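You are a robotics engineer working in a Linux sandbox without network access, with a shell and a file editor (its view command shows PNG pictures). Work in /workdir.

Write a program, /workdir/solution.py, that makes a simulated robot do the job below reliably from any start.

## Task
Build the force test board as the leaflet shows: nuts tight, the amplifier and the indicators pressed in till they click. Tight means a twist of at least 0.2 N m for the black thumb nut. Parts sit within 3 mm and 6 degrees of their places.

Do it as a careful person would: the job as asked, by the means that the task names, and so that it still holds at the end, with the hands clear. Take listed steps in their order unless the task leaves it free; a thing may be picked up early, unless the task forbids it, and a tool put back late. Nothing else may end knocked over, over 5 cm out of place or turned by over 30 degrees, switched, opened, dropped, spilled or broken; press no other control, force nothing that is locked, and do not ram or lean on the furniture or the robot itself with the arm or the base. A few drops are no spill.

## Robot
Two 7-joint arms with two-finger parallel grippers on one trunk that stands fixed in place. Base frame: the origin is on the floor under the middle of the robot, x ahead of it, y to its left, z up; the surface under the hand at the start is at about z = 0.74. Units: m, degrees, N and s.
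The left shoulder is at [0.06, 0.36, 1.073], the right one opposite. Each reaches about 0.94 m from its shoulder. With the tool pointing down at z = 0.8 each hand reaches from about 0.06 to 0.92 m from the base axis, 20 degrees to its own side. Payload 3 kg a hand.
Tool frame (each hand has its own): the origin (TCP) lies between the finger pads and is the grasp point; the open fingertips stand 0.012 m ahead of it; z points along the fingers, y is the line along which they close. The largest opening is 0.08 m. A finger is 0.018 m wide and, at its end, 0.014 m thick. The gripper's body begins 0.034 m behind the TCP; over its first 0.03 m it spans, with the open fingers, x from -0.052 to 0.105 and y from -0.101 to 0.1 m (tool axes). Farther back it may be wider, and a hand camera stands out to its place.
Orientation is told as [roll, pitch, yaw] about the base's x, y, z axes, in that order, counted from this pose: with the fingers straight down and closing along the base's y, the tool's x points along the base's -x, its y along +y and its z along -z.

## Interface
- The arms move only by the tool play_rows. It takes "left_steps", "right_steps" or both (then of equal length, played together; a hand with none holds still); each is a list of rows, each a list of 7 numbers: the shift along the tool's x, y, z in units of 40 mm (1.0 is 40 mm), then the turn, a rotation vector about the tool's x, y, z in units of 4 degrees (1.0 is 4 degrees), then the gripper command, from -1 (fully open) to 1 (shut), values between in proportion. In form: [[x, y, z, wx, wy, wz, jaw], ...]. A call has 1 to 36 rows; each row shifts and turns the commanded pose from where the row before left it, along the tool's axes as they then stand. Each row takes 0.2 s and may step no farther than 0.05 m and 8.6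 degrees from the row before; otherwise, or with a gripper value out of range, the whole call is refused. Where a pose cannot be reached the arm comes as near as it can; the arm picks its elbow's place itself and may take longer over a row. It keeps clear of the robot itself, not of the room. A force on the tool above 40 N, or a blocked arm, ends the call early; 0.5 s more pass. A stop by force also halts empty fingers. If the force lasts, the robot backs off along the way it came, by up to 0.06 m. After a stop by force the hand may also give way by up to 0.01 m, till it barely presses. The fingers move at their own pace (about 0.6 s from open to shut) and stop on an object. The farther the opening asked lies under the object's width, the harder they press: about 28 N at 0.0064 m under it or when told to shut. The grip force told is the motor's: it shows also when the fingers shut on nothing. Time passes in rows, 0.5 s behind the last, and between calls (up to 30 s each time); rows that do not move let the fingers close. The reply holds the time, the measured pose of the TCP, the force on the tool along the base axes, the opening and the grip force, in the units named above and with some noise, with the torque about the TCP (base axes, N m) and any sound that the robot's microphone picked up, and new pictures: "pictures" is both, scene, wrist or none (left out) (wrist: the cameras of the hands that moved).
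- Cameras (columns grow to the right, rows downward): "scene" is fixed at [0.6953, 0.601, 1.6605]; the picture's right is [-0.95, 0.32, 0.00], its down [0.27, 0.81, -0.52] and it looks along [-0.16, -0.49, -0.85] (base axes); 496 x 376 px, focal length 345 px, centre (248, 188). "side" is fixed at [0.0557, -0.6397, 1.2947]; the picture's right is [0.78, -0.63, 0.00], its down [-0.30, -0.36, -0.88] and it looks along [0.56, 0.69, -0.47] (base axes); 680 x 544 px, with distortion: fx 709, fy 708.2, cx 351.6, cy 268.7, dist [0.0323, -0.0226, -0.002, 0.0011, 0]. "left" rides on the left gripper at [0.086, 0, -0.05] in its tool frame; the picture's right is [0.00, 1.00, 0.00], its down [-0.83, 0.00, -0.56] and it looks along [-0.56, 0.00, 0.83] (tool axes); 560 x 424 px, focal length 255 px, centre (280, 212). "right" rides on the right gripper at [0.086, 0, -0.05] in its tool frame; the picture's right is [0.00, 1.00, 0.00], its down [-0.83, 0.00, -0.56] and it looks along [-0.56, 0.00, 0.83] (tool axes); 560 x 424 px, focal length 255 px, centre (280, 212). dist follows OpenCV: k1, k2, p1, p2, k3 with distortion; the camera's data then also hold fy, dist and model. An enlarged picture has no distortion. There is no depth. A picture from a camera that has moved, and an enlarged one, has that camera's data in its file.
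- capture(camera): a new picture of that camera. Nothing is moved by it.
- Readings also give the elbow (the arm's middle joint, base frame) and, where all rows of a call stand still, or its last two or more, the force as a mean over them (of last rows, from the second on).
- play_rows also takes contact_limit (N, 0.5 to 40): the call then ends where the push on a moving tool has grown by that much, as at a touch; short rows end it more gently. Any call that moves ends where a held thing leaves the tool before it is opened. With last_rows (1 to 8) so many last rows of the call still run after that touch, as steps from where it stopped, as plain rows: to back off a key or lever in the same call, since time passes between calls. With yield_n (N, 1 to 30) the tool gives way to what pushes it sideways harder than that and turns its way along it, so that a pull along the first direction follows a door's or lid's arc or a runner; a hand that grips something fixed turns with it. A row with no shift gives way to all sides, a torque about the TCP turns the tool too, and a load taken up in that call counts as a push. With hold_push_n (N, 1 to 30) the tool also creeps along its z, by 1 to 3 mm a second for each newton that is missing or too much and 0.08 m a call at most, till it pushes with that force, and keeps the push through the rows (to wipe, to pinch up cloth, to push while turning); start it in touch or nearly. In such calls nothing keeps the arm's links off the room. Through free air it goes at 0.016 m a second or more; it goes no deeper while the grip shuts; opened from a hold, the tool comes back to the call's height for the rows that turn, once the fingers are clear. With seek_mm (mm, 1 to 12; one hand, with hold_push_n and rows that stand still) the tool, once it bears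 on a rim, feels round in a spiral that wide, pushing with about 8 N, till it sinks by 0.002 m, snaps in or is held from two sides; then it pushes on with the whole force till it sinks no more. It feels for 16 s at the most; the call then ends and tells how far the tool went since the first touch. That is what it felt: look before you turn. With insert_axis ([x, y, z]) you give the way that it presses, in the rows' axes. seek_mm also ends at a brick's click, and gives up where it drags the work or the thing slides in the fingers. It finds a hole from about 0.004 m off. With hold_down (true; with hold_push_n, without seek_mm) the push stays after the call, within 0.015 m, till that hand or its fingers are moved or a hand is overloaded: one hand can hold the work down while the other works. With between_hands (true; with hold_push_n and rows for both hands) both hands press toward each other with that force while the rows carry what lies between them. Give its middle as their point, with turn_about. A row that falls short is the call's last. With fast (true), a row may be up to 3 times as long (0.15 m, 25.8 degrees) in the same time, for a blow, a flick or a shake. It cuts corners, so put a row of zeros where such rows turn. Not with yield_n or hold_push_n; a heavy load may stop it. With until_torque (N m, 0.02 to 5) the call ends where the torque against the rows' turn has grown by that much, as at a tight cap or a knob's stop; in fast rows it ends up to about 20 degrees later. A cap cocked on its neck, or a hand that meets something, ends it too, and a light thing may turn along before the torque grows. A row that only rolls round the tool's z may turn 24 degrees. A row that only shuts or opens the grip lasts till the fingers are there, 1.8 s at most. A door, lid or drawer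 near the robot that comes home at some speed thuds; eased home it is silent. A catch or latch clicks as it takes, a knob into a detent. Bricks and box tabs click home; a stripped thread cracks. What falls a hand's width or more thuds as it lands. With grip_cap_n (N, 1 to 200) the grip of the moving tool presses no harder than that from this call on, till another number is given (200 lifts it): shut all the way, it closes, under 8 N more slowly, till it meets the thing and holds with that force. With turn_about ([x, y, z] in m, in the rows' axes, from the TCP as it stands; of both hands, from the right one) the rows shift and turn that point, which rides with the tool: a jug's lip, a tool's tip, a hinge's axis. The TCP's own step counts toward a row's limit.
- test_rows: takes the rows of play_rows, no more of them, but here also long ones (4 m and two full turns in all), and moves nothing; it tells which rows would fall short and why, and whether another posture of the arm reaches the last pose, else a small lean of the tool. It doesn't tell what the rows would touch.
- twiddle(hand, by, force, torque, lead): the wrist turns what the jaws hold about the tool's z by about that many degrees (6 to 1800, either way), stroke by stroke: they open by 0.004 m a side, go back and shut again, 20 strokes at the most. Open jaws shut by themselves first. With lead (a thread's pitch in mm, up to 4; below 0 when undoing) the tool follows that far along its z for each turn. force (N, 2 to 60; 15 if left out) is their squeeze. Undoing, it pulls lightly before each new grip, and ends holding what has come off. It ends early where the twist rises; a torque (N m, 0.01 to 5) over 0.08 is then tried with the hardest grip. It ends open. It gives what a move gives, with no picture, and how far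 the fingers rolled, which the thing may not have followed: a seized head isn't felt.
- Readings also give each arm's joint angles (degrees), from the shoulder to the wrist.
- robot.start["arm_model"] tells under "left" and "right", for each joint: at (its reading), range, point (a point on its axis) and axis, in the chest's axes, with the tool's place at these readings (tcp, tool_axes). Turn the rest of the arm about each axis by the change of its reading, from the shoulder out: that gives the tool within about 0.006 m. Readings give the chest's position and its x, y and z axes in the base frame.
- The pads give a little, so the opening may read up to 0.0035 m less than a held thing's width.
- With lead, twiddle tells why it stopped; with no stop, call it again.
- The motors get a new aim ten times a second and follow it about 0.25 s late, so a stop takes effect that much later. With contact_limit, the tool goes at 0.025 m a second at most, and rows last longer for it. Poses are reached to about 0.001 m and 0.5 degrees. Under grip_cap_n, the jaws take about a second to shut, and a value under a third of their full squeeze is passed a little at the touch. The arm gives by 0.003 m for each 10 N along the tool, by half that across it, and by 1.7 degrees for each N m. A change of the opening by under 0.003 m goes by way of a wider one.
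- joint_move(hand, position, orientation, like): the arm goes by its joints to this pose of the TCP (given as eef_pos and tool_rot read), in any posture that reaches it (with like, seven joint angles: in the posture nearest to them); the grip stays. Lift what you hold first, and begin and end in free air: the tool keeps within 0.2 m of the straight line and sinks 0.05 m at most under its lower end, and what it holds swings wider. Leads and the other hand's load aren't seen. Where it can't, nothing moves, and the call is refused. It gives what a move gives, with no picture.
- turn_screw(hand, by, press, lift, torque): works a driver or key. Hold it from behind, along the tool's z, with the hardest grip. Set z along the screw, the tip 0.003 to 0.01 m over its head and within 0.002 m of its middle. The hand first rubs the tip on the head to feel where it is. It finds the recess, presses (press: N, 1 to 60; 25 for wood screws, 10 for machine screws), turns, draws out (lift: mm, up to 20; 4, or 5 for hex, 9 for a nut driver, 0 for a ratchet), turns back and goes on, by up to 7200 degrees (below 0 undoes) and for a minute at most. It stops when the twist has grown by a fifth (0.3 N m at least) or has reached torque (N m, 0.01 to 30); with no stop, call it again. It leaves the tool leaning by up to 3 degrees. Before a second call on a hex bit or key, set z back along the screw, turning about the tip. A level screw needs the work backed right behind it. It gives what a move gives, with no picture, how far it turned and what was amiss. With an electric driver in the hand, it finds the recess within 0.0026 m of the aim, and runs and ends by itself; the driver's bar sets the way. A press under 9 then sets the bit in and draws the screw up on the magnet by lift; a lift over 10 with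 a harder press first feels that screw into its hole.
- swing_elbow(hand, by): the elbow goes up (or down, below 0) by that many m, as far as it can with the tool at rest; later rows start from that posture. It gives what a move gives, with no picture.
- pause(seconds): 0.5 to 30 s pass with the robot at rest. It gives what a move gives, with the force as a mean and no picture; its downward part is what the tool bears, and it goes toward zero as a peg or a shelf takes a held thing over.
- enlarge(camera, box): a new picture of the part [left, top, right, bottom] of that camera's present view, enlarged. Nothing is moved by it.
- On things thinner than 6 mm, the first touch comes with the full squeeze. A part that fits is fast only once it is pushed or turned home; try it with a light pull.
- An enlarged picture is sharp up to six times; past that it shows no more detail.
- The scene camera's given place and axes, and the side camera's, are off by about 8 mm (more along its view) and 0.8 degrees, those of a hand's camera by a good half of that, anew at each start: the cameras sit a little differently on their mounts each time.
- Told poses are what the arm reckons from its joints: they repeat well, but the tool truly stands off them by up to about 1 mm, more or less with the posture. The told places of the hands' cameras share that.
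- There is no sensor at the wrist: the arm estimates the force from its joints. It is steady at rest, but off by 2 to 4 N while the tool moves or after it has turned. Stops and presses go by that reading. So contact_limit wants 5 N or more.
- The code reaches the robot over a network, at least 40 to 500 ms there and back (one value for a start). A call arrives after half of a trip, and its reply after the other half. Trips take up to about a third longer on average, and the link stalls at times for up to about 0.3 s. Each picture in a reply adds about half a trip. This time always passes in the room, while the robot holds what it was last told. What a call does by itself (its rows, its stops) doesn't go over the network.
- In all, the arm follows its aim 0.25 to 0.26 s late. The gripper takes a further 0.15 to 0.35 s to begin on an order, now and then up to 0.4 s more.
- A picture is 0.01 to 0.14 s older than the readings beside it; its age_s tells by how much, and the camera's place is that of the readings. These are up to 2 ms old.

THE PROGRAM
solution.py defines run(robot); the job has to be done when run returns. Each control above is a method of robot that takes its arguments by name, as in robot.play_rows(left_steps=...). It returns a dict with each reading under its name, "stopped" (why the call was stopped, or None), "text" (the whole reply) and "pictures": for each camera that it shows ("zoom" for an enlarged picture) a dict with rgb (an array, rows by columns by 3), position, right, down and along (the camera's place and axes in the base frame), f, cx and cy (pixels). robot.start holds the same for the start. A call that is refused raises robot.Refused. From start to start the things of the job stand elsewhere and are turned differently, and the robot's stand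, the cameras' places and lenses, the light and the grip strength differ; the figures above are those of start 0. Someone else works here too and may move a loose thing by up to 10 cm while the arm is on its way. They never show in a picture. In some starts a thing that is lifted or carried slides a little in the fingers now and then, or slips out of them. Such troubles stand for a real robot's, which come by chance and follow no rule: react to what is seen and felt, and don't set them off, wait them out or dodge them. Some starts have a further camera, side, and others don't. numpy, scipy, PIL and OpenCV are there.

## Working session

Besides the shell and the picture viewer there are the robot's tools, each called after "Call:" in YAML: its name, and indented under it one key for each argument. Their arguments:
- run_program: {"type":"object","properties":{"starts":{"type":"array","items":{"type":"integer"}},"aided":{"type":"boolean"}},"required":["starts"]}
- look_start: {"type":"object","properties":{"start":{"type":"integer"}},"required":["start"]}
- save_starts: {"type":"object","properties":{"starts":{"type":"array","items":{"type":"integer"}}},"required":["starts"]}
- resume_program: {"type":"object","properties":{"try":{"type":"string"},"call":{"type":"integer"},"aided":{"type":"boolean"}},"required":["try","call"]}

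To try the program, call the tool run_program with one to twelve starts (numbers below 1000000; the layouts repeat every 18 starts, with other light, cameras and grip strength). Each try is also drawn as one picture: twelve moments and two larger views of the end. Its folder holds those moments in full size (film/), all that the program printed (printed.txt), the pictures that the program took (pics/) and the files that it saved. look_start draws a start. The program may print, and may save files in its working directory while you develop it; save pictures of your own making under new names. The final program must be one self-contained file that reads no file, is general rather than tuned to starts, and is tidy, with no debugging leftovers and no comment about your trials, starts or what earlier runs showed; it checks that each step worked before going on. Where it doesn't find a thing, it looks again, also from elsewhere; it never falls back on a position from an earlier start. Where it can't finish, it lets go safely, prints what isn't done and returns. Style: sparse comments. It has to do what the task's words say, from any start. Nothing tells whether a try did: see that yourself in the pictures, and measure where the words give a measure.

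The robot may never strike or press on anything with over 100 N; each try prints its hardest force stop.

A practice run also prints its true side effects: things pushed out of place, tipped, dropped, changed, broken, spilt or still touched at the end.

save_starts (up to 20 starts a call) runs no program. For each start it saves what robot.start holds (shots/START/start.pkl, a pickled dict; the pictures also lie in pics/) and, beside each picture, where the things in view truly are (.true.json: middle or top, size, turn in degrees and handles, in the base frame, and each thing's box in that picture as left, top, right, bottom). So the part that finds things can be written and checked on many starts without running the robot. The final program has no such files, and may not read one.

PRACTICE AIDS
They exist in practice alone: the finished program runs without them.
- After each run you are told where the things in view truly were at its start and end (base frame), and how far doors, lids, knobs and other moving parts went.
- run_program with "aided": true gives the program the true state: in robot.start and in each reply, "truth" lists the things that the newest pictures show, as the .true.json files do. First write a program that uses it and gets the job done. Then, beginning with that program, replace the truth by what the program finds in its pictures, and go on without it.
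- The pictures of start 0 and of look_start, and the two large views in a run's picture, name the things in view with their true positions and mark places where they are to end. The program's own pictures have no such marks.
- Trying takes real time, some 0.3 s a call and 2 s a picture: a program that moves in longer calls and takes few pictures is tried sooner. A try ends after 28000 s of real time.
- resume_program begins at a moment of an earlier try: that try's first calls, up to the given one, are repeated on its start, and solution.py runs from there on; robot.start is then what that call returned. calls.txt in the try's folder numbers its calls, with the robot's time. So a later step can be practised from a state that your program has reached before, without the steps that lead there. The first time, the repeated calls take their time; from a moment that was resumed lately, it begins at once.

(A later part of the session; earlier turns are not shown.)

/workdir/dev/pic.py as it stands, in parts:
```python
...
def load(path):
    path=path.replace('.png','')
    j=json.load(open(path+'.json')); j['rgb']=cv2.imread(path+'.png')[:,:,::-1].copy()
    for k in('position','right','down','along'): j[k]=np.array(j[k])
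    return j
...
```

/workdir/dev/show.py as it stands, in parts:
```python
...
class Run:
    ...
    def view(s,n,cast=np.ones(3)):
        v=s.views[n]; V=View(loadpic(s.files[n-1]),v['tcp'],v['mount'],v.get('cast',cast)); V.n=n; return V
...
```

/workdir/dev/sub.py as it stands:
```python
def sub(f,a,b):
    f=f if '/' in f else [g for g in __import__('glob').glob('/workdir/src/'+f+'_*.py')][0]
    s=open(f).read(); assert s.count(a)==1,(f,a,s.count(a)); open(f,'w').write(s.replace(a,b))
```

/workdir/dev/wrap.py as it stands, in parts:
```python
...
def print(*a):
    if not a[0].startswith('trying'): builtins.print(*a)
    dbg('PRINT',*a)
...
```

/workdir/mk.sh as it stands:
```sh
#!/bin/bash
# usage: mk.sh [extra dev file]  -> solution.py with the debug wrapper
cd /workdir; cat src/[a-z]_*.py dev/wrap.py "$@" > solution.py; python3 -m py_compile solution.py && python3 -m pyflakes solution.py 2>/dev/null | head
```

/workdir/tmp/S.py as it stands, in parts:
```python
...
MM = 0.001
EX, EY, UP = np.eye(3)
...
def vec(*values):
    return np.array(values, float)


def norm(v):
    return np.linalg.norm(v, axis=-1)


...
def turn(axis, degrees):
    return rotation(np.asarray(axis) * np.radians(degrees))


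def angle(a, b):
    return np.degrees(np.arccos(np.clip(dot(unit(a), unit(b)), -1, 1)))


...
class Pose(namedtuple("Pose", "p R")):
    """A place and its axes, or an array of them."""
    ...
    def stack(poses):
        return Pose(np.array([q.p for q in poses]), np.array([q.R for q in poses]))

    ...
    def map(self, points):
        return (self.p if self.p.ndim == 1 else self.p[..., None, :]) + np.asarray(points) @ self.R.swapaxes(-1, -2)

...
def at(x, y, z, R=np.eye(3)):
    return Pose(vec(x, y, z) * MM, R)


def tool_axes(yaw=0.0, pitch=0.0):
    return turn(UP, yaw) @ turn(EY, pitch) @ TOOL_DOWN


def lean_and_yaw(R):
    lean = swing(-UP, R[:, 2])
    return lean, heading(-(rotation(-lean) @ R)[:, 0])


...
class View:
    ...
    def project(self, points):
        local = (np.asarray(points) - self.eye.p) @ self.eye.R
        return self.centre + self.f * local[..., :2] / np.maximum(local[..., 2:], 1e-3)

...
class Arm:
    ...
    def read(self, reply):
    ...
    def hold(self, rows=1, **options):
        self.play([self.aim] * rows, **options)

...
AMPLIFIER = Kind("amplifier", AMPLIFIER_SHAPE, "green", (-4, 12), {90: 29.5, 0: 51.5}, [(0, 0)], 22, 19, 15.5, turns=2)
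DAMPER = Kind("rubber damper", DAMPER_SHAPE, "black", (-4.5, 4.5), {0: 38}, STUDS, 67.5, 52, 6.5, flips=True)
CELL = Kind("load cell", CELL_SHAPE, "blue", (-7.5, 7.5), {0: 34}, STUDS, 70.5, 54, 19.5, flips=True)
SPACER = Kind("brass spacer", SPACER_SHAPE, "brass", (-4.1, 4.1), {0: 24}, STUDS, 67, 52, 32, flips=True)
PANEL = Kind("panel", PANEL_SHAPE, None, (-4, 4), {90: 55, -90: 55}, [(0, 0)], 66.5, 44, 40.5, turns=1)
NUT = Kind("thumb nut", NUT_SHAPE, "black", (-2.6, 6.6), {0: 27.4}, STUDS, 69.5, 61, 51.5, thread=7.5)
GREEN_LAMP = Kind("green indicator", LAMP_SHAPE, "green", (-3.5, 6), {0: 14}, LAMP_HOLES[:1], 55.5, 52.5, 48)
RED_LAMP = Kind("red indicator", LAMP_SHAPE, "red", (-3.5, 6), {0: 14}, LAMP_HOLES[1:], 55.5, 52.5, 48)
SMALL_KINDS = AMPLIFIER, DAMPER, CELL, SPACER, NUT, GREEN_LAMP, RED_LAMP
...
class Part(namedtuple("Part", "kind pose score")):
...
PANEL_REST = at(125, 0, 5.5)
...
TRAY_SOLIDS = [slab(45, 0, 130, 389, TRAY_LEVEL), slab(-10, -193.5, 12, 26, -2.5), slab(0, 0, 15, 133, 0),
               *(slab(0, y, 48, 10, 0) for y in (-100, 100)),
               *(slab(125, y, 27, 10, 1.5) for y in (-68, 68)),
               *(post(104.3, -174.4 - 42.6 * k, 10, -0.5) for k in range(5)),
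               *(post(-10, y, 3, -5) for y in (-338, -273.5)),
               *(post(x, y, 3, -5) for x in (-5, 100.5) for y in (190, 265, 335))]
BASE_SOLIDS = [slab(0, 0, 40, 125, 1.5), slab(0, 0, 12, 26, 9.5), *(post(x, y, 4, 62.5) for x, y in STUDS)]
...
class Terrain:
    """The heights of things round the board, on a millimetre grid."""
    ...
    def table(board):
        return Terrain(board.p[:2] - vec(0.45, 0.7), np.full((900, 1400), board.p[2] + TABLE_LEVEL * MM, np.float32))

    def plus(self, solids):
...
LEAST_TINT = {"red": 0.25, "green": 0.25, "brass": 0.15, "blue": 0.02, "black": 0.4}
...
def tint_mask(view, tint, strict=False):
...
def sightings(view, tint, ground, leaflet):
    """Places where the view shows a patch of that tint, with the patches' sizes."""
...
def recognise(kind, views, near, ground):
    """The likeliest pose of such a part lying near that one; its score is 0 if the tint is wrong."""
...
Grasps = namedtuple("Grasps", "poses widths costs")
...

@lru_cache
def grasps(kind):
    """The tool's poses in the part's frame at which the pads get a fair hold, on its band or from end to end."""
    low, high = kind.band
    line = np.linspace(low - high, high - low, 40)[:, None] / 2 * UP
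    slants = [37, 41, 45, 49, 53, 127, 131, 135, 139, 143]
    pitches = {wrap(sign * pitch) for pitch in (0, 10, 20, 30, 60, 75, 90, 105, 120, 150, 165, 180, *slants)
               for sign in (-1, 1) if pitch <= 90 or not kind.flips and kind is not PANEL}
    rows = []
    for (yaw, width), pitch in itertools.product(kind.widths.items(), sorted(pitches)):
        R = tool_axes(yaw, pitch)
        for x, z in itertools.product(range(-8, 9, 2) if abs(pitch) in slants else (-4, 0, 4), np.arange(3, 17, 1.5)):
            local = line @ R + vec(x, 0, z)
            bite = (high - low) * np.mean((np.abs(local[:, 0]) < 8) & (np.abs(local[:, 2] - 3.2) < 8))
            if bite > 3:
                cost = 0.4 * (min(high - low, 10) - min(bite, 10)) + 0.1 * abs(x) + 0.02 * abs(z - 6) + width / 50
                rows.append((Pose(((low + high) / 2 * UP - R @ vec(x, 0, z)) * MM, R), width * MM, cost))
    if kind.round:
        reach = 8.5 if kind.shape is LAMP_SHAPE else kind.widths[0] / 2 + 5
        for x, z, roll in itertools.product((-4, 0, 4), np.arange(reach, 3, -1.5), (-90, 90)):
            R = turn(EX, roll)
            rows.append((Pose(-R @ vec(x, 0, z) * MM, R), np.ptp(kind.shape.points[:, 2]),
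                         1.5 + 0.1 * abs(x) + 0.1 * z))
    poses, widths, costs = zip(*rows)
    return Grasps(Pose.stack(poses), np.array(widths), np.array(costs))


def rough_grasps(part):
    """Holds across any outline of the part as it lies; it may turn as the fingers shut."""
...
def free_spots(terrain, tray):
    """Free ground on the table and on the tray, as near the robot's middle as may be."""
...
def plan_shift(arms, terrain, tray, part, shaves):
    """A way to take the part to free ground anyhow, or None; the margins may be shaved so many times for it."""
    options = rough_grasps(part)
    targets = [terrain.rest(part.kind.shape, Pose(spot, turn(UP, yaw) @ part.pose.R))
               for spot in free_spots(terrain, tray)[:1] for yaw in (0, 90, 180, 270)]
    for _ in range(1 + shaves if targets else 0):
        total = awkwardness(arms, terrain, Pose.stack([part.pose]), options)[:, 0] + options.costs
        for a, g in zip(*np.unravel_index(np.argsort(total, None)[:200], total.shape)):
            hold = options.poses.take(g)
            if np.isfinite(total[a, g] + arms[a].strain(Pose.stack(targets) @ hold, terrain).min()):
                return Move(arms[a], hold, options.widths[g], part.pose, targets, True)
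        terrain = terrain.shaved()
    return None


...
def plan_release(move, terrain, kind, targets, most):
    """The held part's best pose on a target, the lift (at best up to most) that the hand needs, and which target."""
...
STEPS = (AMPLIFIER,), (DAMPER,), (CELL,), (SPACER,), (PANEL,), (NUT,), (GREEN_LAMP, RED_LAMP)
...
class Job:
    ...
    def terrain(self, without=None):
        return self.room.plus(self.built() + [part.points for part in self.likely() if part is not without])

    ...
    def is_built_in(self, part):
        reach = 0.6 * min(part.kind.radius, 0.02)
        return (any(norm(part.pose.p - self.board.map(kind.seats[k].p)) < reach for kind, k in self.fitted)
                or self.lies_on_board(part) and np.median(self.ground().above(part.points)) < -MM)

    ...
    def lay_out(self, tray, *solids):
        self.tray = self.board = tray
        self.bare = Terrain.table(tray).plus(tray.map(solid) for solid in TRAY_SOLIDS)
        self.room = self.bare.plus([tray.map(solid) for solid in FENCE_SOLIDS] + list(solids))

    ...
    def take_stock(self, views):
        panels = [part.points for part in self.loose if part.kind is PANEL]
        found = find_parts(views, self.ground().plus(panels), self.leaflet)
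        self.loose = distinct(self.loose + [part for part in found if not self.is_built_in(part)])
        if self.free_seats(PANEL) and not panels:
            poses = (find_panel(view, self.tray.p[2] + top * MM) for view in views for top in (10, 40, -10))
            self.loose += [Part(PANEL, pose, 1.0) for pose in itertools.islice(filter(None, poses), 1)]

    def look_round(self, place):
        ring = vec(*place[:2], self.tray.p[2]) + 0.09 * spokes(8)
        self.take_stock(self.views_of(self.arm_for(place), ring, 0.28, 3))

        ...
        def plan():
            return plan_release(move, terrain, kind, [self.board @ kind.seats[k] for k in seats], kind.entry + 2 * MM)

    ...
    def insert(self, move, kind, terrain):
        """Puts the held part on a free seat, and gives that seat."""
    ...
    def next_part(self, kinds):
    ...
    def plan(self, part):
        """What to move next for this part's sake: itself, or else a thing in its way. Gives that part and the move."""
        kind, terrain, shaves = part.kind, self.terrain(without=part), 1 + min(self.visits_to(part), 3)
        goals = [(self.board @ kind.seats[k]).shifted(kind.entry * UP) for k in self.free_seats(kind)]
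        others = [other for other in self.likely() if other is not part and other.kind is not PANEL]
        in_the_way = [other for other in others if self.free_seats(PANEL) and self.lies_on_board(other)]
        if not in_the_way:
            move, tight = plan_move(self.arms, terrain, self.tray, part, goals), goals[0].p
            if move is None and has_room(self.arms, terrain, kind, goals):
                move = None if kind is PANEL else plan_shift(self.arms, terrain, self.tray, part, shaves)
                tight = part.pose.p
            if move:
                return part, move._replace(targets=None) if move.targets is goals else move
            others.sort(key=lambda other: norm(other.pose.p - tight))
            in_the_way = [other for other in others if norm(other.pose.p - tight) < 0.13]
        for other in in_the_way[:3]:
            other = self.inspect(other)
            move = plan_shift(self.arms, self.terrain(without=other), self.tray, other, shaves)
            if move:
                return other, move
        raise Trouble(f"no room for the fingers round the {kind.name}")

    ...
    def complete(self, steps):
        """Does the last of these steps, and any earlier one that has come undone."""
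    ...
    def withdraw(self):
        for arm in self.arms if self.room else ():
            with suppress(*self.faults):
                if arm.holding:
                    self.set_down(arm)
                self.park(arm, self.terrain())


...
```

View /workdir/tmp/m.png

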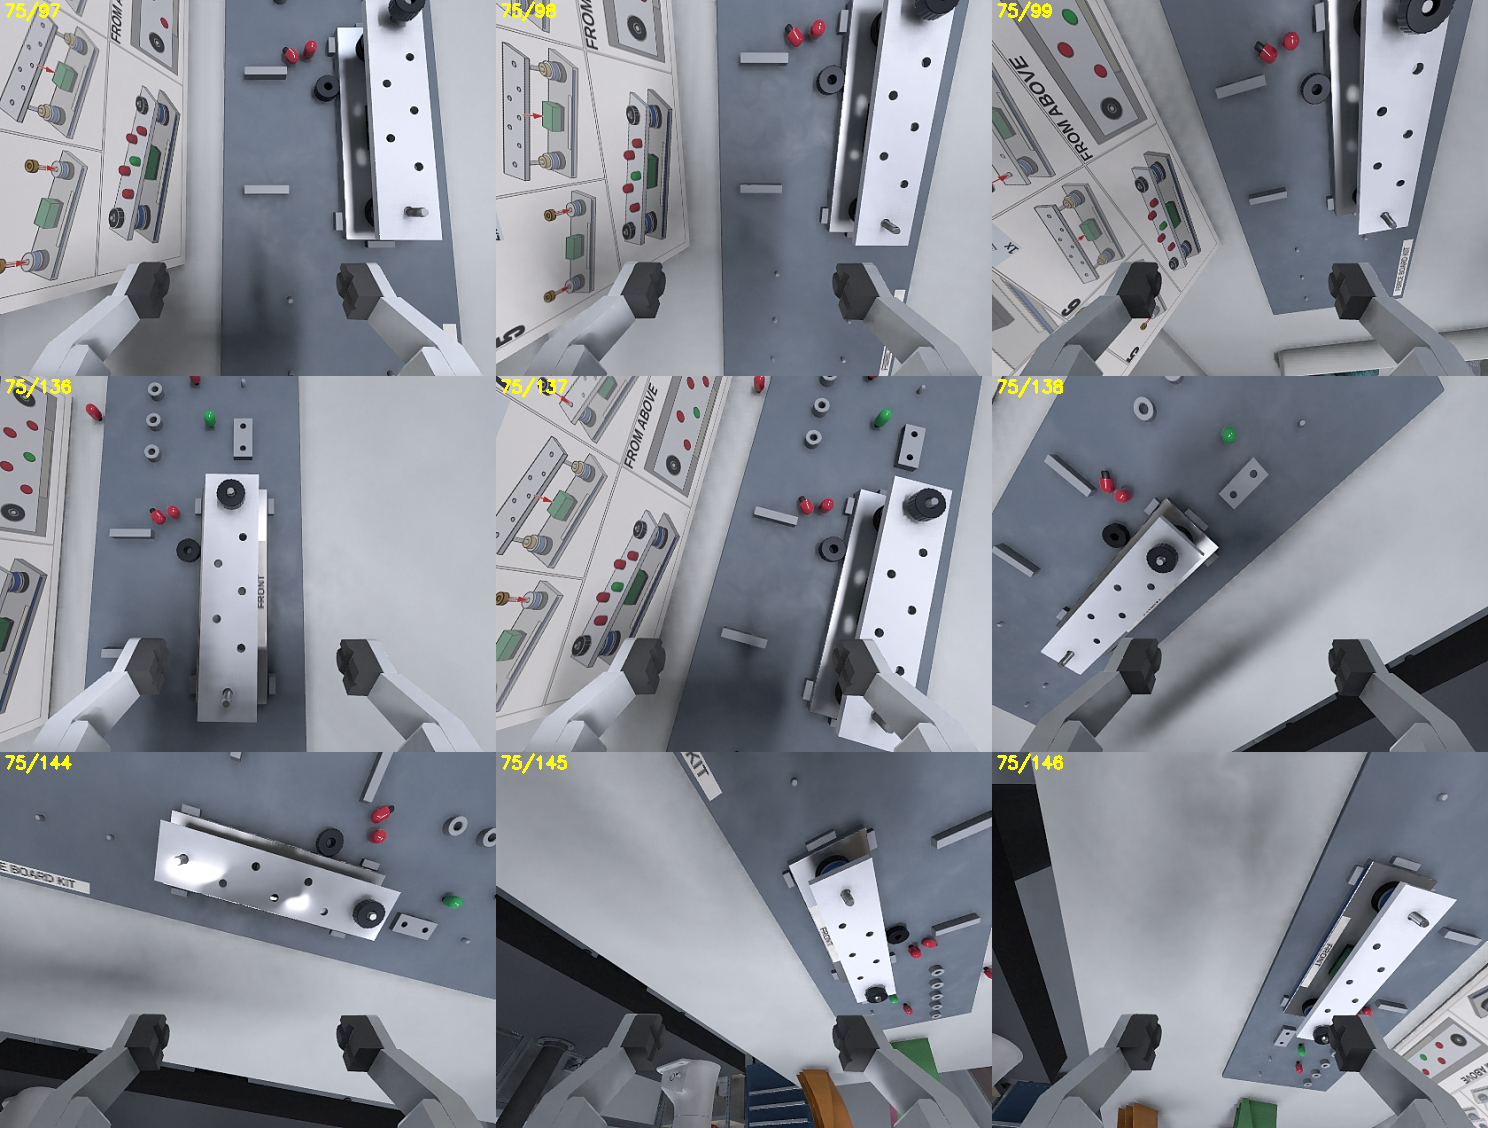

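```bash
cd /workdir && cat > tmp/t75.py <<'EOF'
import sys,types,time; sys.path.insert(0,'/workdir/dev')
from show import *
np.set_printoptions(precision=0,suppress=True,linewidth=250)
R=Run('025_start75'); W=pickle.load(open(R.dir+'/W.pkl','rb')); tray=Pose(*W['tray']); leaf=Pose(*W['leaflet'])
ground=Terrain.table(tray).plus([tray.map(s) for s in TRAY_SOLIDS+BASE_SOLIDS]+[(tray@q).map(K.shape.points) for K in (AMPLIFIER,DAMPER,CELL,SPACER,PANEL) for q in K.seats])
ims=[]; true_p=tray.p+vec(54,-49,-3.5)*MM
for ns in ((97,98,99),(136,137,138),(144,145,146)):
    vs=[R.view(n) for n in ns]
    for v in vs:
        m=tint_mask(v,'black',True); im=v.rgb[:,:,::-1].copy(); im[m]=(0,0,255)
        ss=list(sightings(v,'black',ground,leaf))
        for p,s in ss: cv2.circle(im,tuple(np.int32(v.project(p))),5,(0,255,255),1)
        print(v.n,[((p-tray.p)*1e3) for p,s in ss if norm(p-true_p)<.04]); ims.append(cv2.resize(im,(496,376)))
    for K in (NUT,DAMPER):
        r=recognise(K,vs,Pose(true_p,np.eye(3)),ground); print('  ',K.name,(r.pose.p-tray.p)*1e3,angle(r.pose.axis,UP).round(),round(r.score,2))
cv2.imwrite('/workdir/tmp/m.png',np.vstack([np.hstack(ims[i:i+3]) for i in range(0,9,3)]))
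EOF
python3 tmp/t75.py
```

```text
97 [array([ 43., -86.,  -3.]), array([ 27., -49.,  13.]), array([ 53., -48.,  -4.])]
98 [array([ 27., -70.,  14.]), array([ 43., -81.,  -3.]), array([ 51., -50.,  -3.]), array([ 66., -44.,  -3.])]
99 [array([ 42., -74.,  -3.]), array([ 52., -48.,  -4.])]
   thumb nut [ 54. -49.  -3.] 0.0 0.79
   rubber damper [ 52. -48.  -3.] 22.0 0.24
136 [array([ 54., -49.,  -3.])]
137 [array([ 42., -86.,  -4.]), array([ 27., -61.,  16.]), array([ 50., -55.,  -4.])]
138 [array([ 53., -52.,  -4.])]
   thumb nut [ 54. -50.  -4.] 0.0 0.66
   rubber damper [ 51. -52.   0.] 26.0 0.31
144 [array([ 53., -50.,  -3.])]
145 [array([ 55., -47.,  -3.])]
146 []
   thumb nut [ 54. -50.  -5.] 0.0 0.51
   rubber damper [ 53. -50.  -3.] 17.0 0.14
```

View /workdir/tmp/m.png

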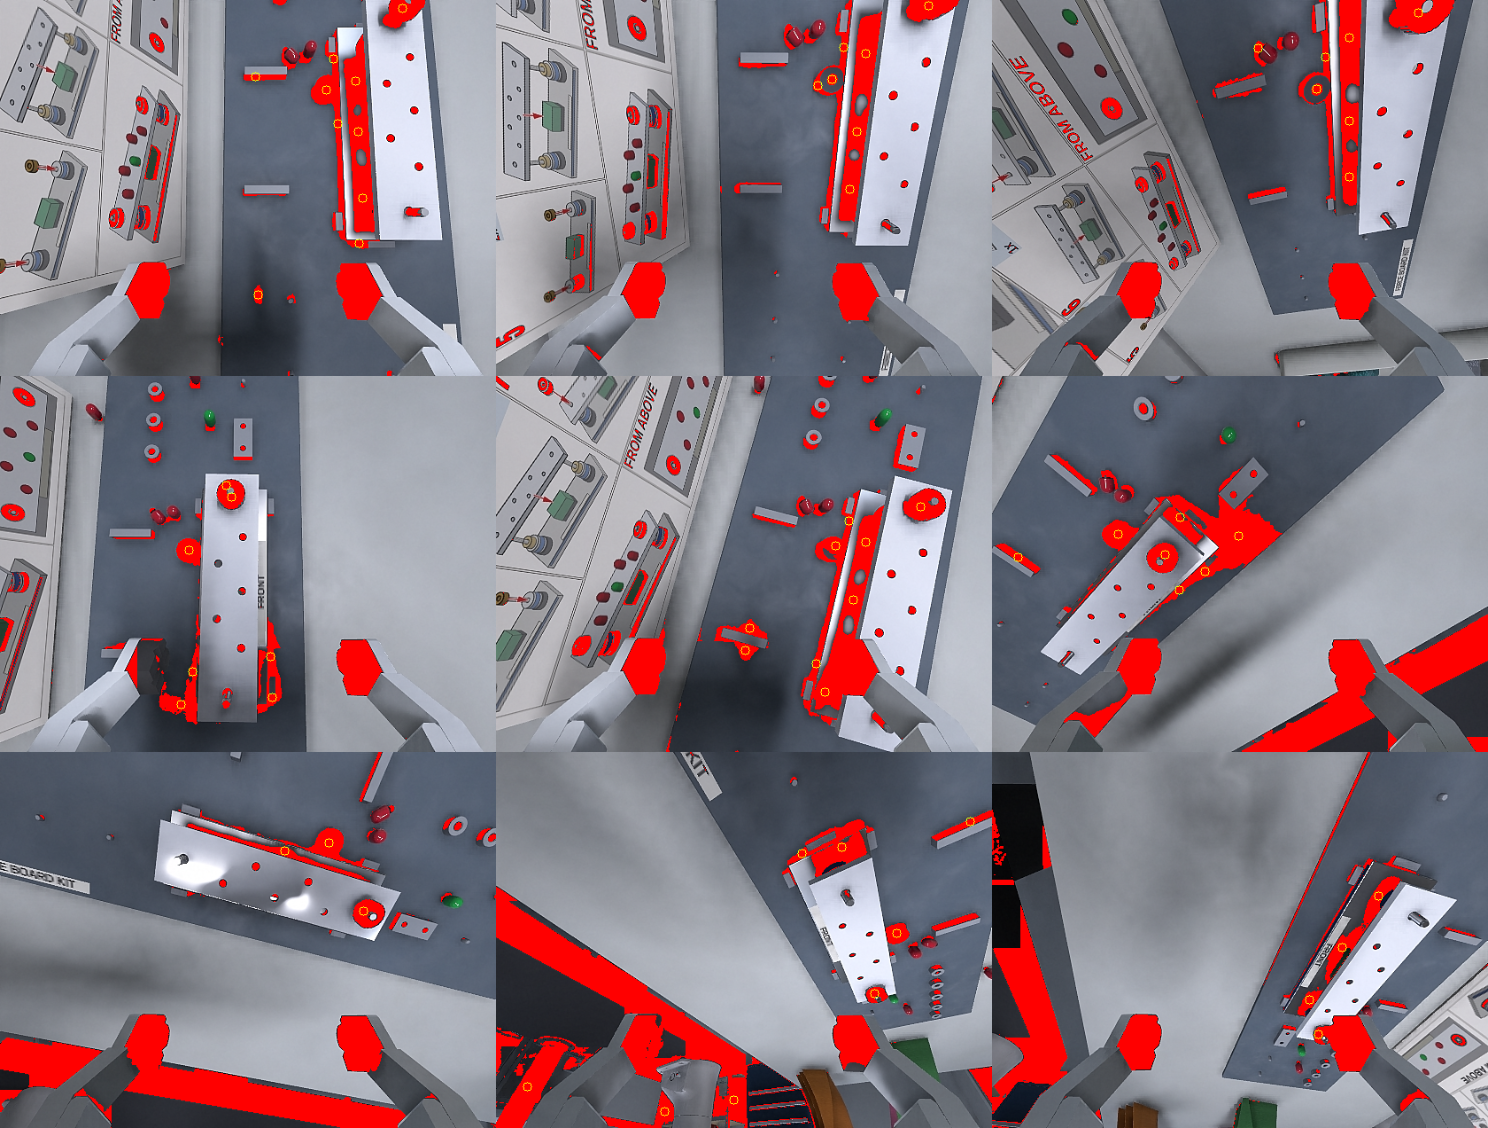

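```bash
cd /workdir && cat > tmp/e4.py <<'EOF'
import sys; sys.path.insert(0,'/workdir/dev')
from sub import sub
sub('g','''        self.loose = distinct(self.loose + [part for part in found if not self.is_built_in(part)])
''','''        known = self.loose + [part for part in found if not self.is_built_in(part)]
        self.loose = [part for tint in (*LEAST_TINT, PANEL.tint)
                      for part in distinct(part for part in known if part.kind.tint == tint)]
''')
EOF
python3 tmp/e4.py; cat > tmp/t75b.py <<'EOF'
exec(open('/workdir/tmp/t75.py').read().split("ims=[]")[0])
rb=types.SimpleNamespace(start=pickle.load(open('/workdir/shots/3/start.pkl','rb')),Refused=KeyError)
J=Job(rb); J.leaflet=leaf; J.lay_out(tray); J.room=Terrain(W['room'][0],np.float32(W['room'][1])/1e4)
J.fitted=[(K,k) for ks in STEPS[:5] for K in ks for k in range(len(K.seats))]+[(NUT,0)]
J.loose=[Part(RED_LAMP,Pose(tray.p+vec(62,-57,.8)*MM,np.eye(3)),.85)]
J.take_stock([R.view(n) for n in (136,137,138)])
for p in J.loose: print(p.kind.name,(p.pose.p-tray.p)*1e3,round(p.score,2))
part=J.next_part((NUT,)); print('next',(part.pose.p-tray.p)*1e3)
J.loose=[o for o in J.loose if len(distinct([o,part]))>1]+[part]
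J.visits=[part.pose.p]
J.inspect=lambda p:p
p,m=J.plan(part); tool=m.source@m.hold; print(p.kind.name,m.arm.side,m.rough,m.targets and 'via',angle(tool.axis,-UP),lean_and_yaw(tool.R)[1])
EOF
python3 tmp/t75b.py
```

```text
red indicator [ 62. -57.   1.] 0.85
red indicator [ 95. -93.  -3.] 0.85
red indicator [ 187. -234.   -9.] 0.83
red indicator [ 73. -96.   1.] 0.8
green indicator [  32. -218.    1.] 0.85
thumb nut [ 54. -50.  -4.] 0.64
rubber damper [-44.  80.  -5.] 0.56
rubber damper [-44. 112.  -4.] 0.54
rubber damper [35. 94. 21.] 0.33
rubber damper [ 35. -48.  21.] 0.27
next [ 54. -50.  -4.]
thumb nut left False None 5.886086665797301e-05 0.7572618092283279
```

```bash
cd /workdir && cat > tmp/e5.py <<'EOF'
import sys; sys.path.insert(0,'/workdir/dev')
from sub import sub
sub('f','''    poses, widths, costs = zip(*rows)
    return Grasps(Pose.stack(poses), np.array(widths), np.array(costs))


def rough_grasps(part):''','''    return tabled(rows)


def rough_grasps(part):''')
sub('f','''    poses, widths, costs = zip(*rows)
    return Grasps(Pose.stack(poses), np.array(widths), np.array(costs))


def alike(''','''    return tabled(rows)


def edge_grasps():
    """Holds across the panel that may be off its middle and askew."""
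    choices = itertools.product(range(-60, 61, 15), range(-9, 10, 3), (-90, 90), range(4, 14))
    return tabled((at(0, y, 0, turn(EY, roll) @ tool_axes(yaw)) @ at(0, 0, -z), 55 * MM, abs(y) / 50 + abs(roll) / 3 + z)
                  for y, roll, yaw, z in choices if z + abs(roll) / 2 <= 13)


def alike(''')
sub('f','''@lru_cache
def grasps(kind):''','''def tabled(rows):
    poses, widths, costs = zip(*rows)
    return Grasps(Pose.stack(poses), np.array(widths), np.array(costs))


@lru_cache
def grasps(kind):''')
sub('f','''    """A way to take the part to free ground anyhow, or None; the margins may be shaved so many times for it."""
    options = rough_grasps(part)
    targets = [terrain.rest(part.kind.shape, Pose(spot, turn(UP, yaw) @ part.pose.R))
               for spot in free_spots(terrain, tray)[:1] for yaw in (0, 90, 180, 270)]
''','''    """A way to take the part to free ground anyhow, or None; the margins may be shaved so many times for it."""
    if part.kind is PANEL:
        options, rest = edge_grasps(), tray @ PANEL_REST
        targets = [Pose(rest.p, turn(UP, yaw) @ rest.R) for yaw in (0, 180) if norm(part.pose.p - rest.p) > 0.02]
    else:
        options = rough_grasps(part)
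        targets = [terrain.rest(part.kind.shape, Pose(spot, turn(UP, yaw) @ part.pose.R))
                   for spot in free_spots(terrain, tray)[:1] for yaw in (0, 90, 180, 270)]
''')
sub('g','''                move = None if kind is PANEL else plan_shift(self.arms, terrain, self.tray, part, shaves)
                tight = part.pose.p
''','''                move, tight = plan_shift(self.arms, terrain, self.tray, part, shaves), part.pose.p
''')
EOF
python3 tmp/e5.py; cat > tmp/t81.py <<'EOF'
import sys,types,time; sys.path.insert(0,'/workdir/dev')
from show import *
np.set_printoptions(precision=1,suppress=True,linewidth=250)
for s in (81,88):
    R=Run('025_start%d'%s); W=pickle.load(open(R.dir+'/W.pkl','rb')); tray=Pose(*W['tray']); leaf=Pose(*W['leaflet'])
    rb=types.SimpleNamespace(start=pickle.load(open('/workdir/shots/%d/start.pkl'%(s%18),'rb')),Refused=KeyError)
    J=Job(rb); J.leaflet=leaf; J.lay_out(tray); J.room=Terrain(W['room'][0],np.float32(W['room'][1])/1e4)
    J.fitted=[(K,k) for ks in STEPS[:4] for K in ks for k in range(len(K.seats))]
    for r in [r for r in R.rec if r['tag']=='inspect' and r['kind']=='panel'][1:7]:
        p=Part(PANEL,Pose(*r['pose']),1)
        for lv in range(5):
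            m=plan_shift(J.arms,J.terrain(),tray,p,lv)
            if m: tool=m.source@m.hold; print(s,(p.pose.p-tray.p)*1e3,'%d %s t%.0f y%.0f'%(lv,m.arm.side,angle(tool.axis,-UP),lean_and_yaw(tool.R)[1]),m.hold.p*1e3,'roll %.0f'%angle(m.hold.axis,-UP), plan_release(m,J.terrain(),PANEL,m.targets,6*MM)[1:]); break
        else: print(s,(p.pose.p-tray.p)*1e3,'none')
EOF
python3 tmp/t81.py; python3 dev/show.py r025_start81 65! 68 69 r025_start88 71! 74 75
```

```text
81 [61.1 -1.4 -1.1] 4 left t11 y-90 [  0.6 -45.   11. ] roll 3 (np.float64(-1.0408340855860843e-17), np.int64(1))
81 [60.8 -1.4 -0.6] 3 left t11 y-90 [ 0.6 45.  11. ] roll 3 (np.float64(-1.0408340855860843e-17), np.int64(1))
81 [60.8 -1.2 -0.5] 3 left t11 y-90 [ 0.6 45.  11. ] roll 3 (np.float64(-1.0408340855860843e-17), np.int64(1))
81 [60.8 -1.5 -1. ] 4 left t11 y-90 [  0.6 -45.   11. ] roll 3 (np.float64(-1.0408340855860843e-17), np.int64(1))
81 [60.9 -1.5 -1. ] 4 left t11 y-90 [  0.6 -45.   11. ] roll 3 (np.float64(-1.0408340855860843e-17), np.int64(1))
81 [60.8 -1.4 -1.1] 4 left t11 y-90 [  0.6 -45.   11. ] roll 3 (np.float64(-1.0408340855860843e-17), np.int64(1))
88 [72.1 -1.7 -2.9] 1 left t9 y-90 [ 0.  0. 13.] roll 0 (np.float64(-1.0408340855860843e-17), np.int64(0))
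88 [72.  -1.6 -3. ] 1 left t9 y-90 [ 0.  0. 13.] roll 0 (np.float64(-1.0408340855860843e-17), np.int64(0))
88 [71.8 -1.4 -2.7] 1 left t9 y-90 [ 0.  0. 13.] roll 0 (np.float64(-1.0408340855860843e-17), np.int64(0))
88 [72.  -1.7 -3. ] 1 left t9 y-90 [ 0.  0. 13.] roll 0 (np.float64(-1.0408340855860843e-17), np.int64(0))
88 [72.1 -1.4 -3.3] 2 left t9 y-90 [ 0.  0. 13.] roll 0 (np.float64(-1.0408340855860843e-17), np.int64(0))
88 [72.1 -1.7 -3. ] 1 left t9 y-90 [ 0.  0. 13.] roll 0 (np.float64(-1.0408340855860843e-17), np.int64(0))
```

View /workdir/tmp/m.png

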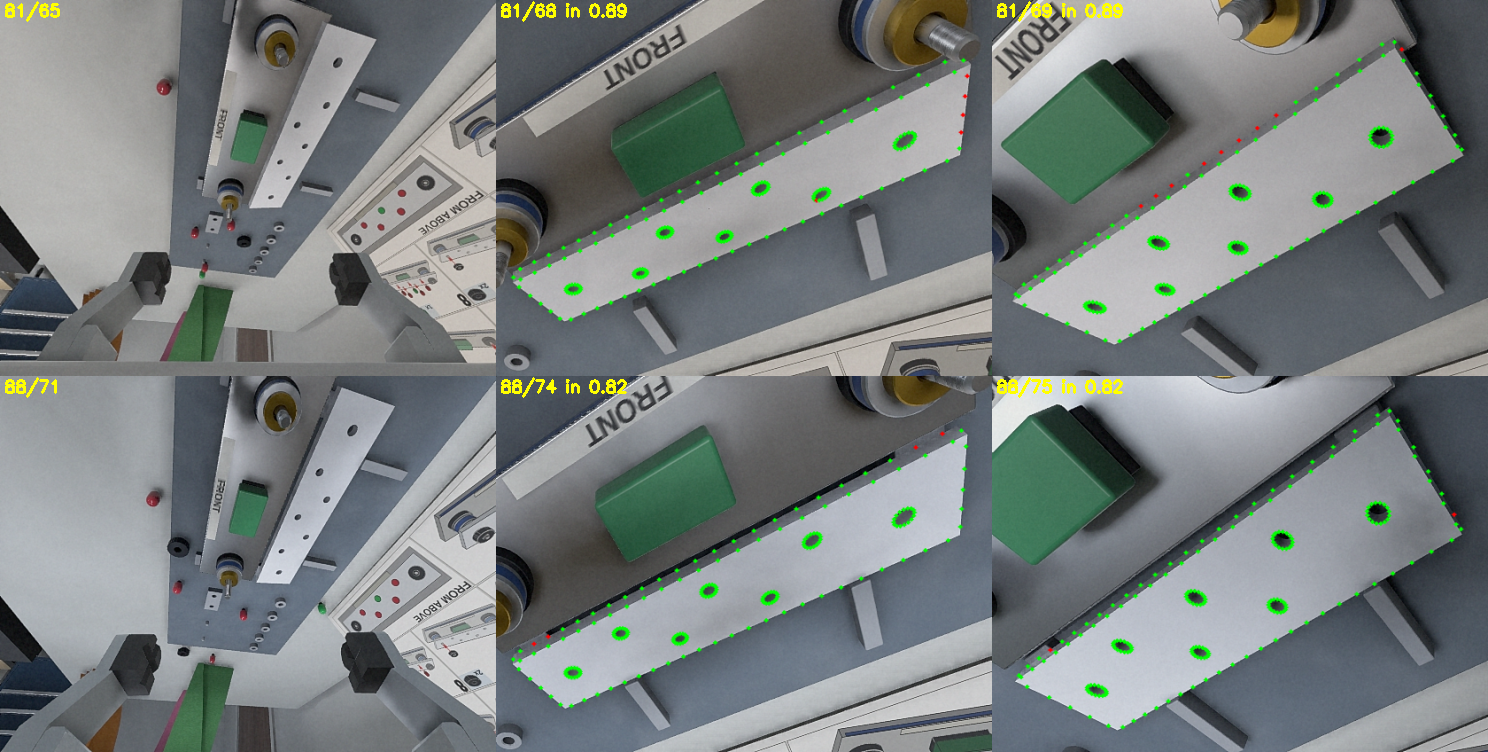

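```bash
cd /workdir && cat > tmp/e6.py <<'EOF'
import sys; sys.path.insert(0,'/workdir/dev')
from sub import sub
sub('f','''    choices = itertools.product(range(-60, 61, 15), range(-9, 10, 3), (-90, 90), range(4, 14))
    return tabled((at(0, y, 0, turn(EY, roll) @ tool_axes(yaw)) @ at(0, 0, -z), 55 * MM, abs(y) / 50 + abs(roll) / 3 + z)
                  for y, roll, yaw, z in choices if z + abs(roll) / 2 <= 13)
''','''    choices = itertools.product(range(-60, 61, 15), range(-8, 9, 2), (-90, 90), np.arange(6, 13.1, 0.5))
    return tabled((at(0, y, 0, turn(EY, roll) @ tool_axes(yaw)) @ at(0, 0, -z), PANEL.widths[yaw] * MM,
                   abs(y) / 50 + abs(roll) / 3 + z) for y, roll, yaw, z in choices if z + abs(roll) / 2 <= 13)
''')
EOF
python3 tmp/e6.py; python3 tmp/t81.py | cut -c1-90; grep -B1 -A3 -E " (408|456)\.[0-9] s" runs/025_start81/calls.txt runs/025_start88/calls.txt
cat > dev/only5.py <<'EOF'

class _Proxy:
    def __init__(s,r,start): s._r=r; s.start=start
    def __getattr__(s,k): return getattr(s._r,k)
def _run(robot):
    n=81 if robot.start['time']<430 else 88
    d='/workdir/runs/025_start%d/'%n; W=pickle.load(open(d+'W.pkl','rb')); D=pickle.load(open(d+'D.pkl','rb'))
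    st=pickle.load(open('/workdir/shots/%d/start.pkl'%(n%18),'rb')); now=robot.pause(seconds=0.5)
    st={**st,**{k:v for k,v in now.items() if k not in ('pictures','text')}}
    st['pictures']={s:robot.capture(camera=s)['pictures'][s] for s in ('left','right')}
    job=Job(_Proxy(robot,st)); tray=Pose(*W['tray']); job.leaflet=Pose(*W['leaflet'])
    job.lay_out(tray); job.room=Terrain(W['room'][0],np.float32(W['room'][1])/1e4)
    for arm in job.arms:
        v=[v for v in D['views'] if v['side']==arm.side][-1]; arm.mount,arm.cast=v['mount'],v['cast']
    KD={k.name:k for k in (*SMALL_KINDS,PANEL)}
    job.loose=[Part(KD[n],Pose(*p),s) for n,p,s in W['loose'] if KD[n] in (NUT,RED_LAMP,GREEN_LAMP) and s>.6]
    job.fitted=[(K,k) for ks in STEPS[:4] for K in ks for k in range(len(K.seats))]
    job.look_round(tray.p+vec(.06,0,0))
    job.complete(STEPS[:5]); print('done'); job.withdraw()
EOF
./mk.sh dev/only5.py
```

```text
81 [61.1 -1.4 -1.1] 2 left t10 y-90 [ 0.8 45.  11. ] roll 4 (np.float64(-1.040834085586084
81 [60.8 -1.4 -0.6] 2 left t10 y-90 [ 0.8 45.  11. ] roll 4 (np.float64(-1.040834085586084
81 [60.8 -1.2 -0.5] 2 left t10 y-90 [ 0.8 45.  11. ] roll 4 (np.float64(-1.040834085586084
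81 [60.8 -1.5 -1. ] 3 left t10 y-90 [  0.8 -45.   11. ] roll 4 (np.float64(-1.040834085586
81 [60.9 -1.5 -1. ] 2 left t10 y-90 [ 0.8 45.  11. ] roll 4 (np.float64(-1.040834085586084
81 [60.8 -1.4 -1.1] 3 left t10 y-90 [  0.8 -45.   11. ] roll 4 (np.float64(-1.040834085586
88 [72.1 -1.7 -2.9] 1 left t9 y-90 [ 0.  0. 13.] roll 0 (np.float64(-1.0408340855860843e-1
88 [72.  -1.6 -3. ] 1 left t9 y-90 [ 0.  0. 13.] roll 0 (np.float64(-1.0408340855860843e-1
88 [71.8 -1.4 -2.7] 1 left t9 y-90 [ 0.  0. 13.] roll 0 (np.float64(-1.0408340855860843e-1
88 [72.  -1.7 -3. ] 1 left t9 y-90 [ 0.  0. 13.] roll 0 (np.float64(-1.0408340855860843e-1
88 [72.1 -1.4 -3.3] 2 left t9 y-90 [ 0.  0. 13.] roll 0 (np.float64(-1.0408340855860843e-1
88 [72.1 -1.7 -3. ] 1 left t9 y-90 [ 0.  0. 13.] roll 0 (np.float64(-1.0408340855860843e-1
runs/025_start81/calls.txt-209 405.6 s capture
runs/025_start81/calls.txt:210 408.1 s play_rows
runs/025_start81/calls.txt:211 408.4 s capture
runs/025_start81/calls.txt-212 425.5 s play_rows
runs/025_start81/calls.txt-213 425.8 s enlarge
runs/025_start81/calls.txt-214 427.9 s play_rows
--
runs/025_start88/calls.txt-222 454.3 s capture
runs/025_start88/calls.txt:223 456.9 s play_rows
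runs/025_start88/calls.txt-224 457.2 s capture
runs/025_start88/calls.txt-225 470.1 s play_rows
runs/025_start88/calls.txt-226 470.4 s enlarge
```

Call:
resume_program:
  try: "025_start81"
  call: 211

```text
start 81: the program ran to its end; ended at 522 s after 53 calls; force stops 0; side effects: none; picture: runs/027_start81/film.png
truly, at the start (base frame, m): rubber damper middle [0.479, 0.346, 0.745], turned 70.0 degrees; load cell middle [0.764, 0.344, 0.758], turned 40.0 degrees; brass spacer middle [0.463, 0.22, 0.744], turned -7.0 degrees; rubber damper middle [0.687, 0.449, 0.754], turned 74.0 degrees; load cell middle [0.761, 0.44, 0.758], turned -85.0 degrees; brass spacer middle [0.604, 0.331, 0.754], turned 83.0 degrees; white lamp panel middle [0.715, 0.055, 0.766], turned -90.0 degrees; black thumb nut middle [0.494, -0.314, 0.75], turned -24.0 degrees; black thumb nut middle [0.645, -0.179, 0.757], turned 149.0 degrees; green amplifier middle [0.478, -0.188, 0.752], turned 47.0 degrees; red indicator middle [0.492, 0.078, 0.751], turned 162.0 degrees; red indicator middle [0.609, -0.128, 0.761], turned 19.0 degrees; green indicator middle [0.584, -0.33, 0.761], turned 156.0 degrees; red indicator middle [0.551, -0.168, 0.761], turned -99.0 degrees; red indicator middle [0.586, -0.296, 0.761], turned 40.0 degrees; force board base middle [0.59, 0.055, 0.786], turned -90.0 degrees
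truly, at the end (base frame, m): rubber damper middle [0.59, 0.15, 0.767], turned 72.0 degrees; load cell middle [0.59, 0.15, 0.78], turned 11.0 degrees; brass spacer middle [0.59, -0.04, 0.792], turned 0.0 degrees; rubber damper middle [0.59, -0.04, 0.767], turned 30.0 degrees; load cell middle [0.589, -0.04, 0.78], turned -56.0 degrees; brass spacer middle [0.59, 0.15, 0.792], turned 68.0 degrees; white lamp panel middle [0.591, 0.056, 0.801], turned 90.0 degrees; black thumb nut middle [0.494, -0.314, 0.749], turned -24.0 degrees; black thumb nut middle [0.645, -0.179, 0.757], turned 149.0 degrees; green amplifier middle [0.59, 0.055, 0.776], turned 90.0 degrees; red indicator middle [0.492, 0.078, 0.751], turned 162.0 degrees; red indicator middle [0.609, -0.128, 0.761], turned 19.0 degrees; green indicator middle [0.584, -0.33, 0.761], turned 156.0 degrees; red indicator middle [0.551, -0.168, 0.761], turned -99.0 degrees; red indicator middle [0.586, -0.296, 0.761], turned 40.0 degrees
done
```

Call:
resume_program:
  try: "025_start88"
  call: 224

```text
start 88: the program ran to its end; ended at 557 s after 52 calls; force stops 0; side effects: none; picture: runs/028_start88/film.png
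truly, at the start (base frame, m): rubber damper middle [0.476, 0.303, 0.745], turned -3.0 degrees; load cell middle [0.594, 0.396, 0.758], turned -84.0 degrees; brass spacer middle [0.64, 0.467, 0.754], turned 37.0 degrees; rubber damper middle [0.706, 0.342, 0.755], turned -14.0 degrees; load cell middle [0.792, 0.411, 0.748], turned -21.0 degrees; brass spacer middle [0.775, 0.21, 0.75], turned 72.0 degrees; white lamp panel middle [0.715, 0.105, 0.766], turned -90.0 degrees; black thumb nut middle [0.543, -0.322, 0.747], turned 46.0 degrees; black thumb nut middle [0.518, 0.018, 0.757], turned -44.0 degrees; green amplifier middle [0.569, -0.263, 0.762], turned 150.0 degrees; red indicator middle [0.615, -0.334, 0.751], turned -34.0 degrees; red indicator middle [0.521, -0.062, 0.761], turned -177.0 degrees; green indicator middle [0.777, -0.072, 0.751], turned 10.0 degrees; red indicator middle [0.639, -0.111, 0.761], turned 143.0 degrees; red indicator middle [0.486, 0.079, 0.751], turned -22.0 degrees; force board base middle [0.59, 0.105, 0.786], turned -90.0 degrees
truly, at the end (base frame, m): rubber damper middle [0.59, 0.201, 0.767], turned 1.0 degrees; load cell middle [0.59, 0.2, 0.78], turned -92.0 degrees; brass spacer middle [0.59, 0.01, 0.792], turned -74.0 degrees; rubber damper middle [0.59, 0.01, 0.767], turned -11.0 degrees; load cell middle [0.589, 0.01, 0.78], turned -26.0 degrees; brass spacer middle [0.589, 0.2, 0.792], turned -22.0 degrees; white lamp panel middle [0.59, 0.106, 0.801], turned -90.0 degrees; black thumb nut middle [0.543, -0.322, 0.747], turned 46.0 degrees; black thumb nut middle [0.518, 0.018, 0.757], turned -44.0 degrees; green amplifier middle [0.59, 0.105, 0.776], turned -90.0 degrees; red indicator middle [0.615, -0.334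, 0.751], turned -34.0 degrees; red indicator middle [0.521, -0.062, 0.761], turned -177.0 degrees; green indicator middle [0.777, -0.072, 0.751], turned 10.0 degrees; red indicator middle [0.639, -0.111, 0.761], turned 143.0 degrees; red indicator middle [0.486, 0.079, 0.751], turned -22.0 degrees
done
```

```bash
cd /workdir && cut -c1-200 runs/027_start81/log.txt; echo; cut -c1-200 runs/028_start88/log.txt; python3 - <<'EOF'
import cv2,glob,numpy as np
ims=[cv2.imread(f'/workdir/runs/{r}/film.png')[600:] for r in ('027_start81','028_start88')]
cv2.imwrite('/workdir/tmp/m.png',np.vstack(ims))
EOF
```

```text
 418.8 stock [1, 2, 3] indr 19,-183 t0 0.89; indr -38,-223 t0 0.88; indr -4,-350 t0 0.84; indr -96,19 t48 0.76; indg -5,-384 t0 0.77; indg 7,-437 t55 0.36; spab -14,-80 t63 0.27; nutt 55,-234 t0 0.81;
 442.4 INSPECT panel ([61.3 -1.4 -0.8] t0 h0 y-180) s1.00 -> panel ([60.7 -1.5 -0.4] t14 h0 y-180) s0.96 [4, 5] 
 448.1  board pic[6, 7] s0.64 d[-0.1 0.2 -0.2] 0.1deg [-0.1 0.2 -0.2] 0.06
 448.1  plan left w55 pitch0 at [45.0 -0.0 11.0] tilt10 yaw-90 ROUGH to ([125.0 -0.1 5.5] t0 h-139 y-0) strain 0.0 crowd inf
 460.4  pick pic[8] s0.95 d[-0.1 0.4 -0.0] 0.1deg w54.6 g29 
 464.6    > l [714.7 9.8 776.9] F [0.1, -1.1, 0.3] w54.6 stopped in row 3 (left hand): TOUCH
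 464.6  let go [714.7 9.8 776.9] w54.6 click False
 472.8 INSPECT panel ([125.0 -0.1 5.5] t0 h41 y180) s0.90 -> panel ([125.1 -0.2 5.8] t0 h130 y-180) s0.94 [9, 10] 
 478.2  board pic[11, 12] s0.63 d[-0.2 -0.2 -0.2] 0.0deg [-0.2 0.0 -0.4] 0.10
 478.2  plan left w55 pitch20 at [-0.0 -0.0 6.0] tilt20 yaw90  to None strain 0.3 crowd 0.7
 492.2  pick pic[13] s0.92 d[-0.0 -0.3 -0.2] 0.3deg w54.9 g29 
 499.0  hand pic14 s0.79 moved [-0.8 -0.0 0.5] 0.1deg
 499.0  lined [590.3 53.4 807.6] tilt20 yaw-90 lift 0.5 i 0
 506.6    > l [590.8 52.7 815.2] F [0.5, 0.6, -1.1] w54.9 stopped in row 15 (left hand): TOUCH
 512.5    > l [590.7 54.6 806.9] F [-0.7, -1.3, 0.5] w54.9 the left tool went since the first touch: [0.0001, 0.0019, -0.0082] | stopped in row 4 (left hand): it sank and bears again, or is held from 
 512.5  let go [590.7 54.6 806.9] w54.9 click False
 517.8  gauge panel 0 pic[15] s0.86 d[0.7 0.8 -0.9] 0.2deg h -0.9
 517.8 DONE panel 0 
 517.8 PRINT done
 521.9 END cpu 23.55 MB 193

 467.7 stock [1, 2, 3] indr 50,-217 t0 0.83; indr -102,-32 t70 0.81; indr 25,-439 t0 0.79; indr -68,-168 t0 0.73; indg 187,-176 t0 0.81; spab -10,91 t90 0.27; nutt -46,-425 t0 0.74; nutt -71,-87 t0 0.
 489.7 INSPECT panel ([72.2 -1.6 -2.8] t0 h0 y0) s1.00 -> panel ([72.2 -1.9 -3.4] t9 h0 y0) s0.76 [4, 5] 
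 495.7  board pic[6, 7] s0.67 d[0.2 -0.3 0.0] 0.1deg [0.2 -0.3 0.0] -0.07
 495.7  plan left w55 pitch0 at [-45.0 -0.0 13.0] tilt9 yaw-90 ROUGH to ([125.0 -0.0 5.5] t0 h-97 y-0) strain 0.0 crowd inf
 507.3  pick pic[8] s0.97 d[-0.3 0.0 0.1] 0.2deg w54.6 g37 
 511.6  let go [715.5 150.9 779.0] w54.6 click False
 520.2 INSPECT panel ([125.0 -0.0 5.5] t0 h-97 y-0) s0.90 -> panel ([125.2 0.8 5.8] t0 h-138 y0) s0.94 [9, 10] 
 525.6  board pic[11, 12] s0.67 d[-0.3 -0.2 -0.3] 0.1deg [-0.1 -0.5 -0.3] 0.04
 525.6  plan left w55 pitch0 at [-0.0 -0.0 6.0] tilt0 yaw-90  to None strain 0.0 crowd 0.1
 537.9  pick pic[13] s0.92 d[-0.1 0.4 -0.2] 0.4deg w55.0 g37 
 540.2  hand pic14 s0.92 moved [-0.0 -0.0 1.3] 0.4deg
 540.2  lined [590.2 105.4 808.4] tilt0 yaw-90 lift 0.5 i 0
 548.2  let go [590.0 105.7 808.4] w55.0 click False
 553.2  gauge panel 0 pic[15] s0.86 d[-0.3 0.6 -0.2] 0.4deg h -0.2
 553.2 DONE panel 0 
 553.2 PRINT done
 557.2 END cpu 22.07 MB 191
```

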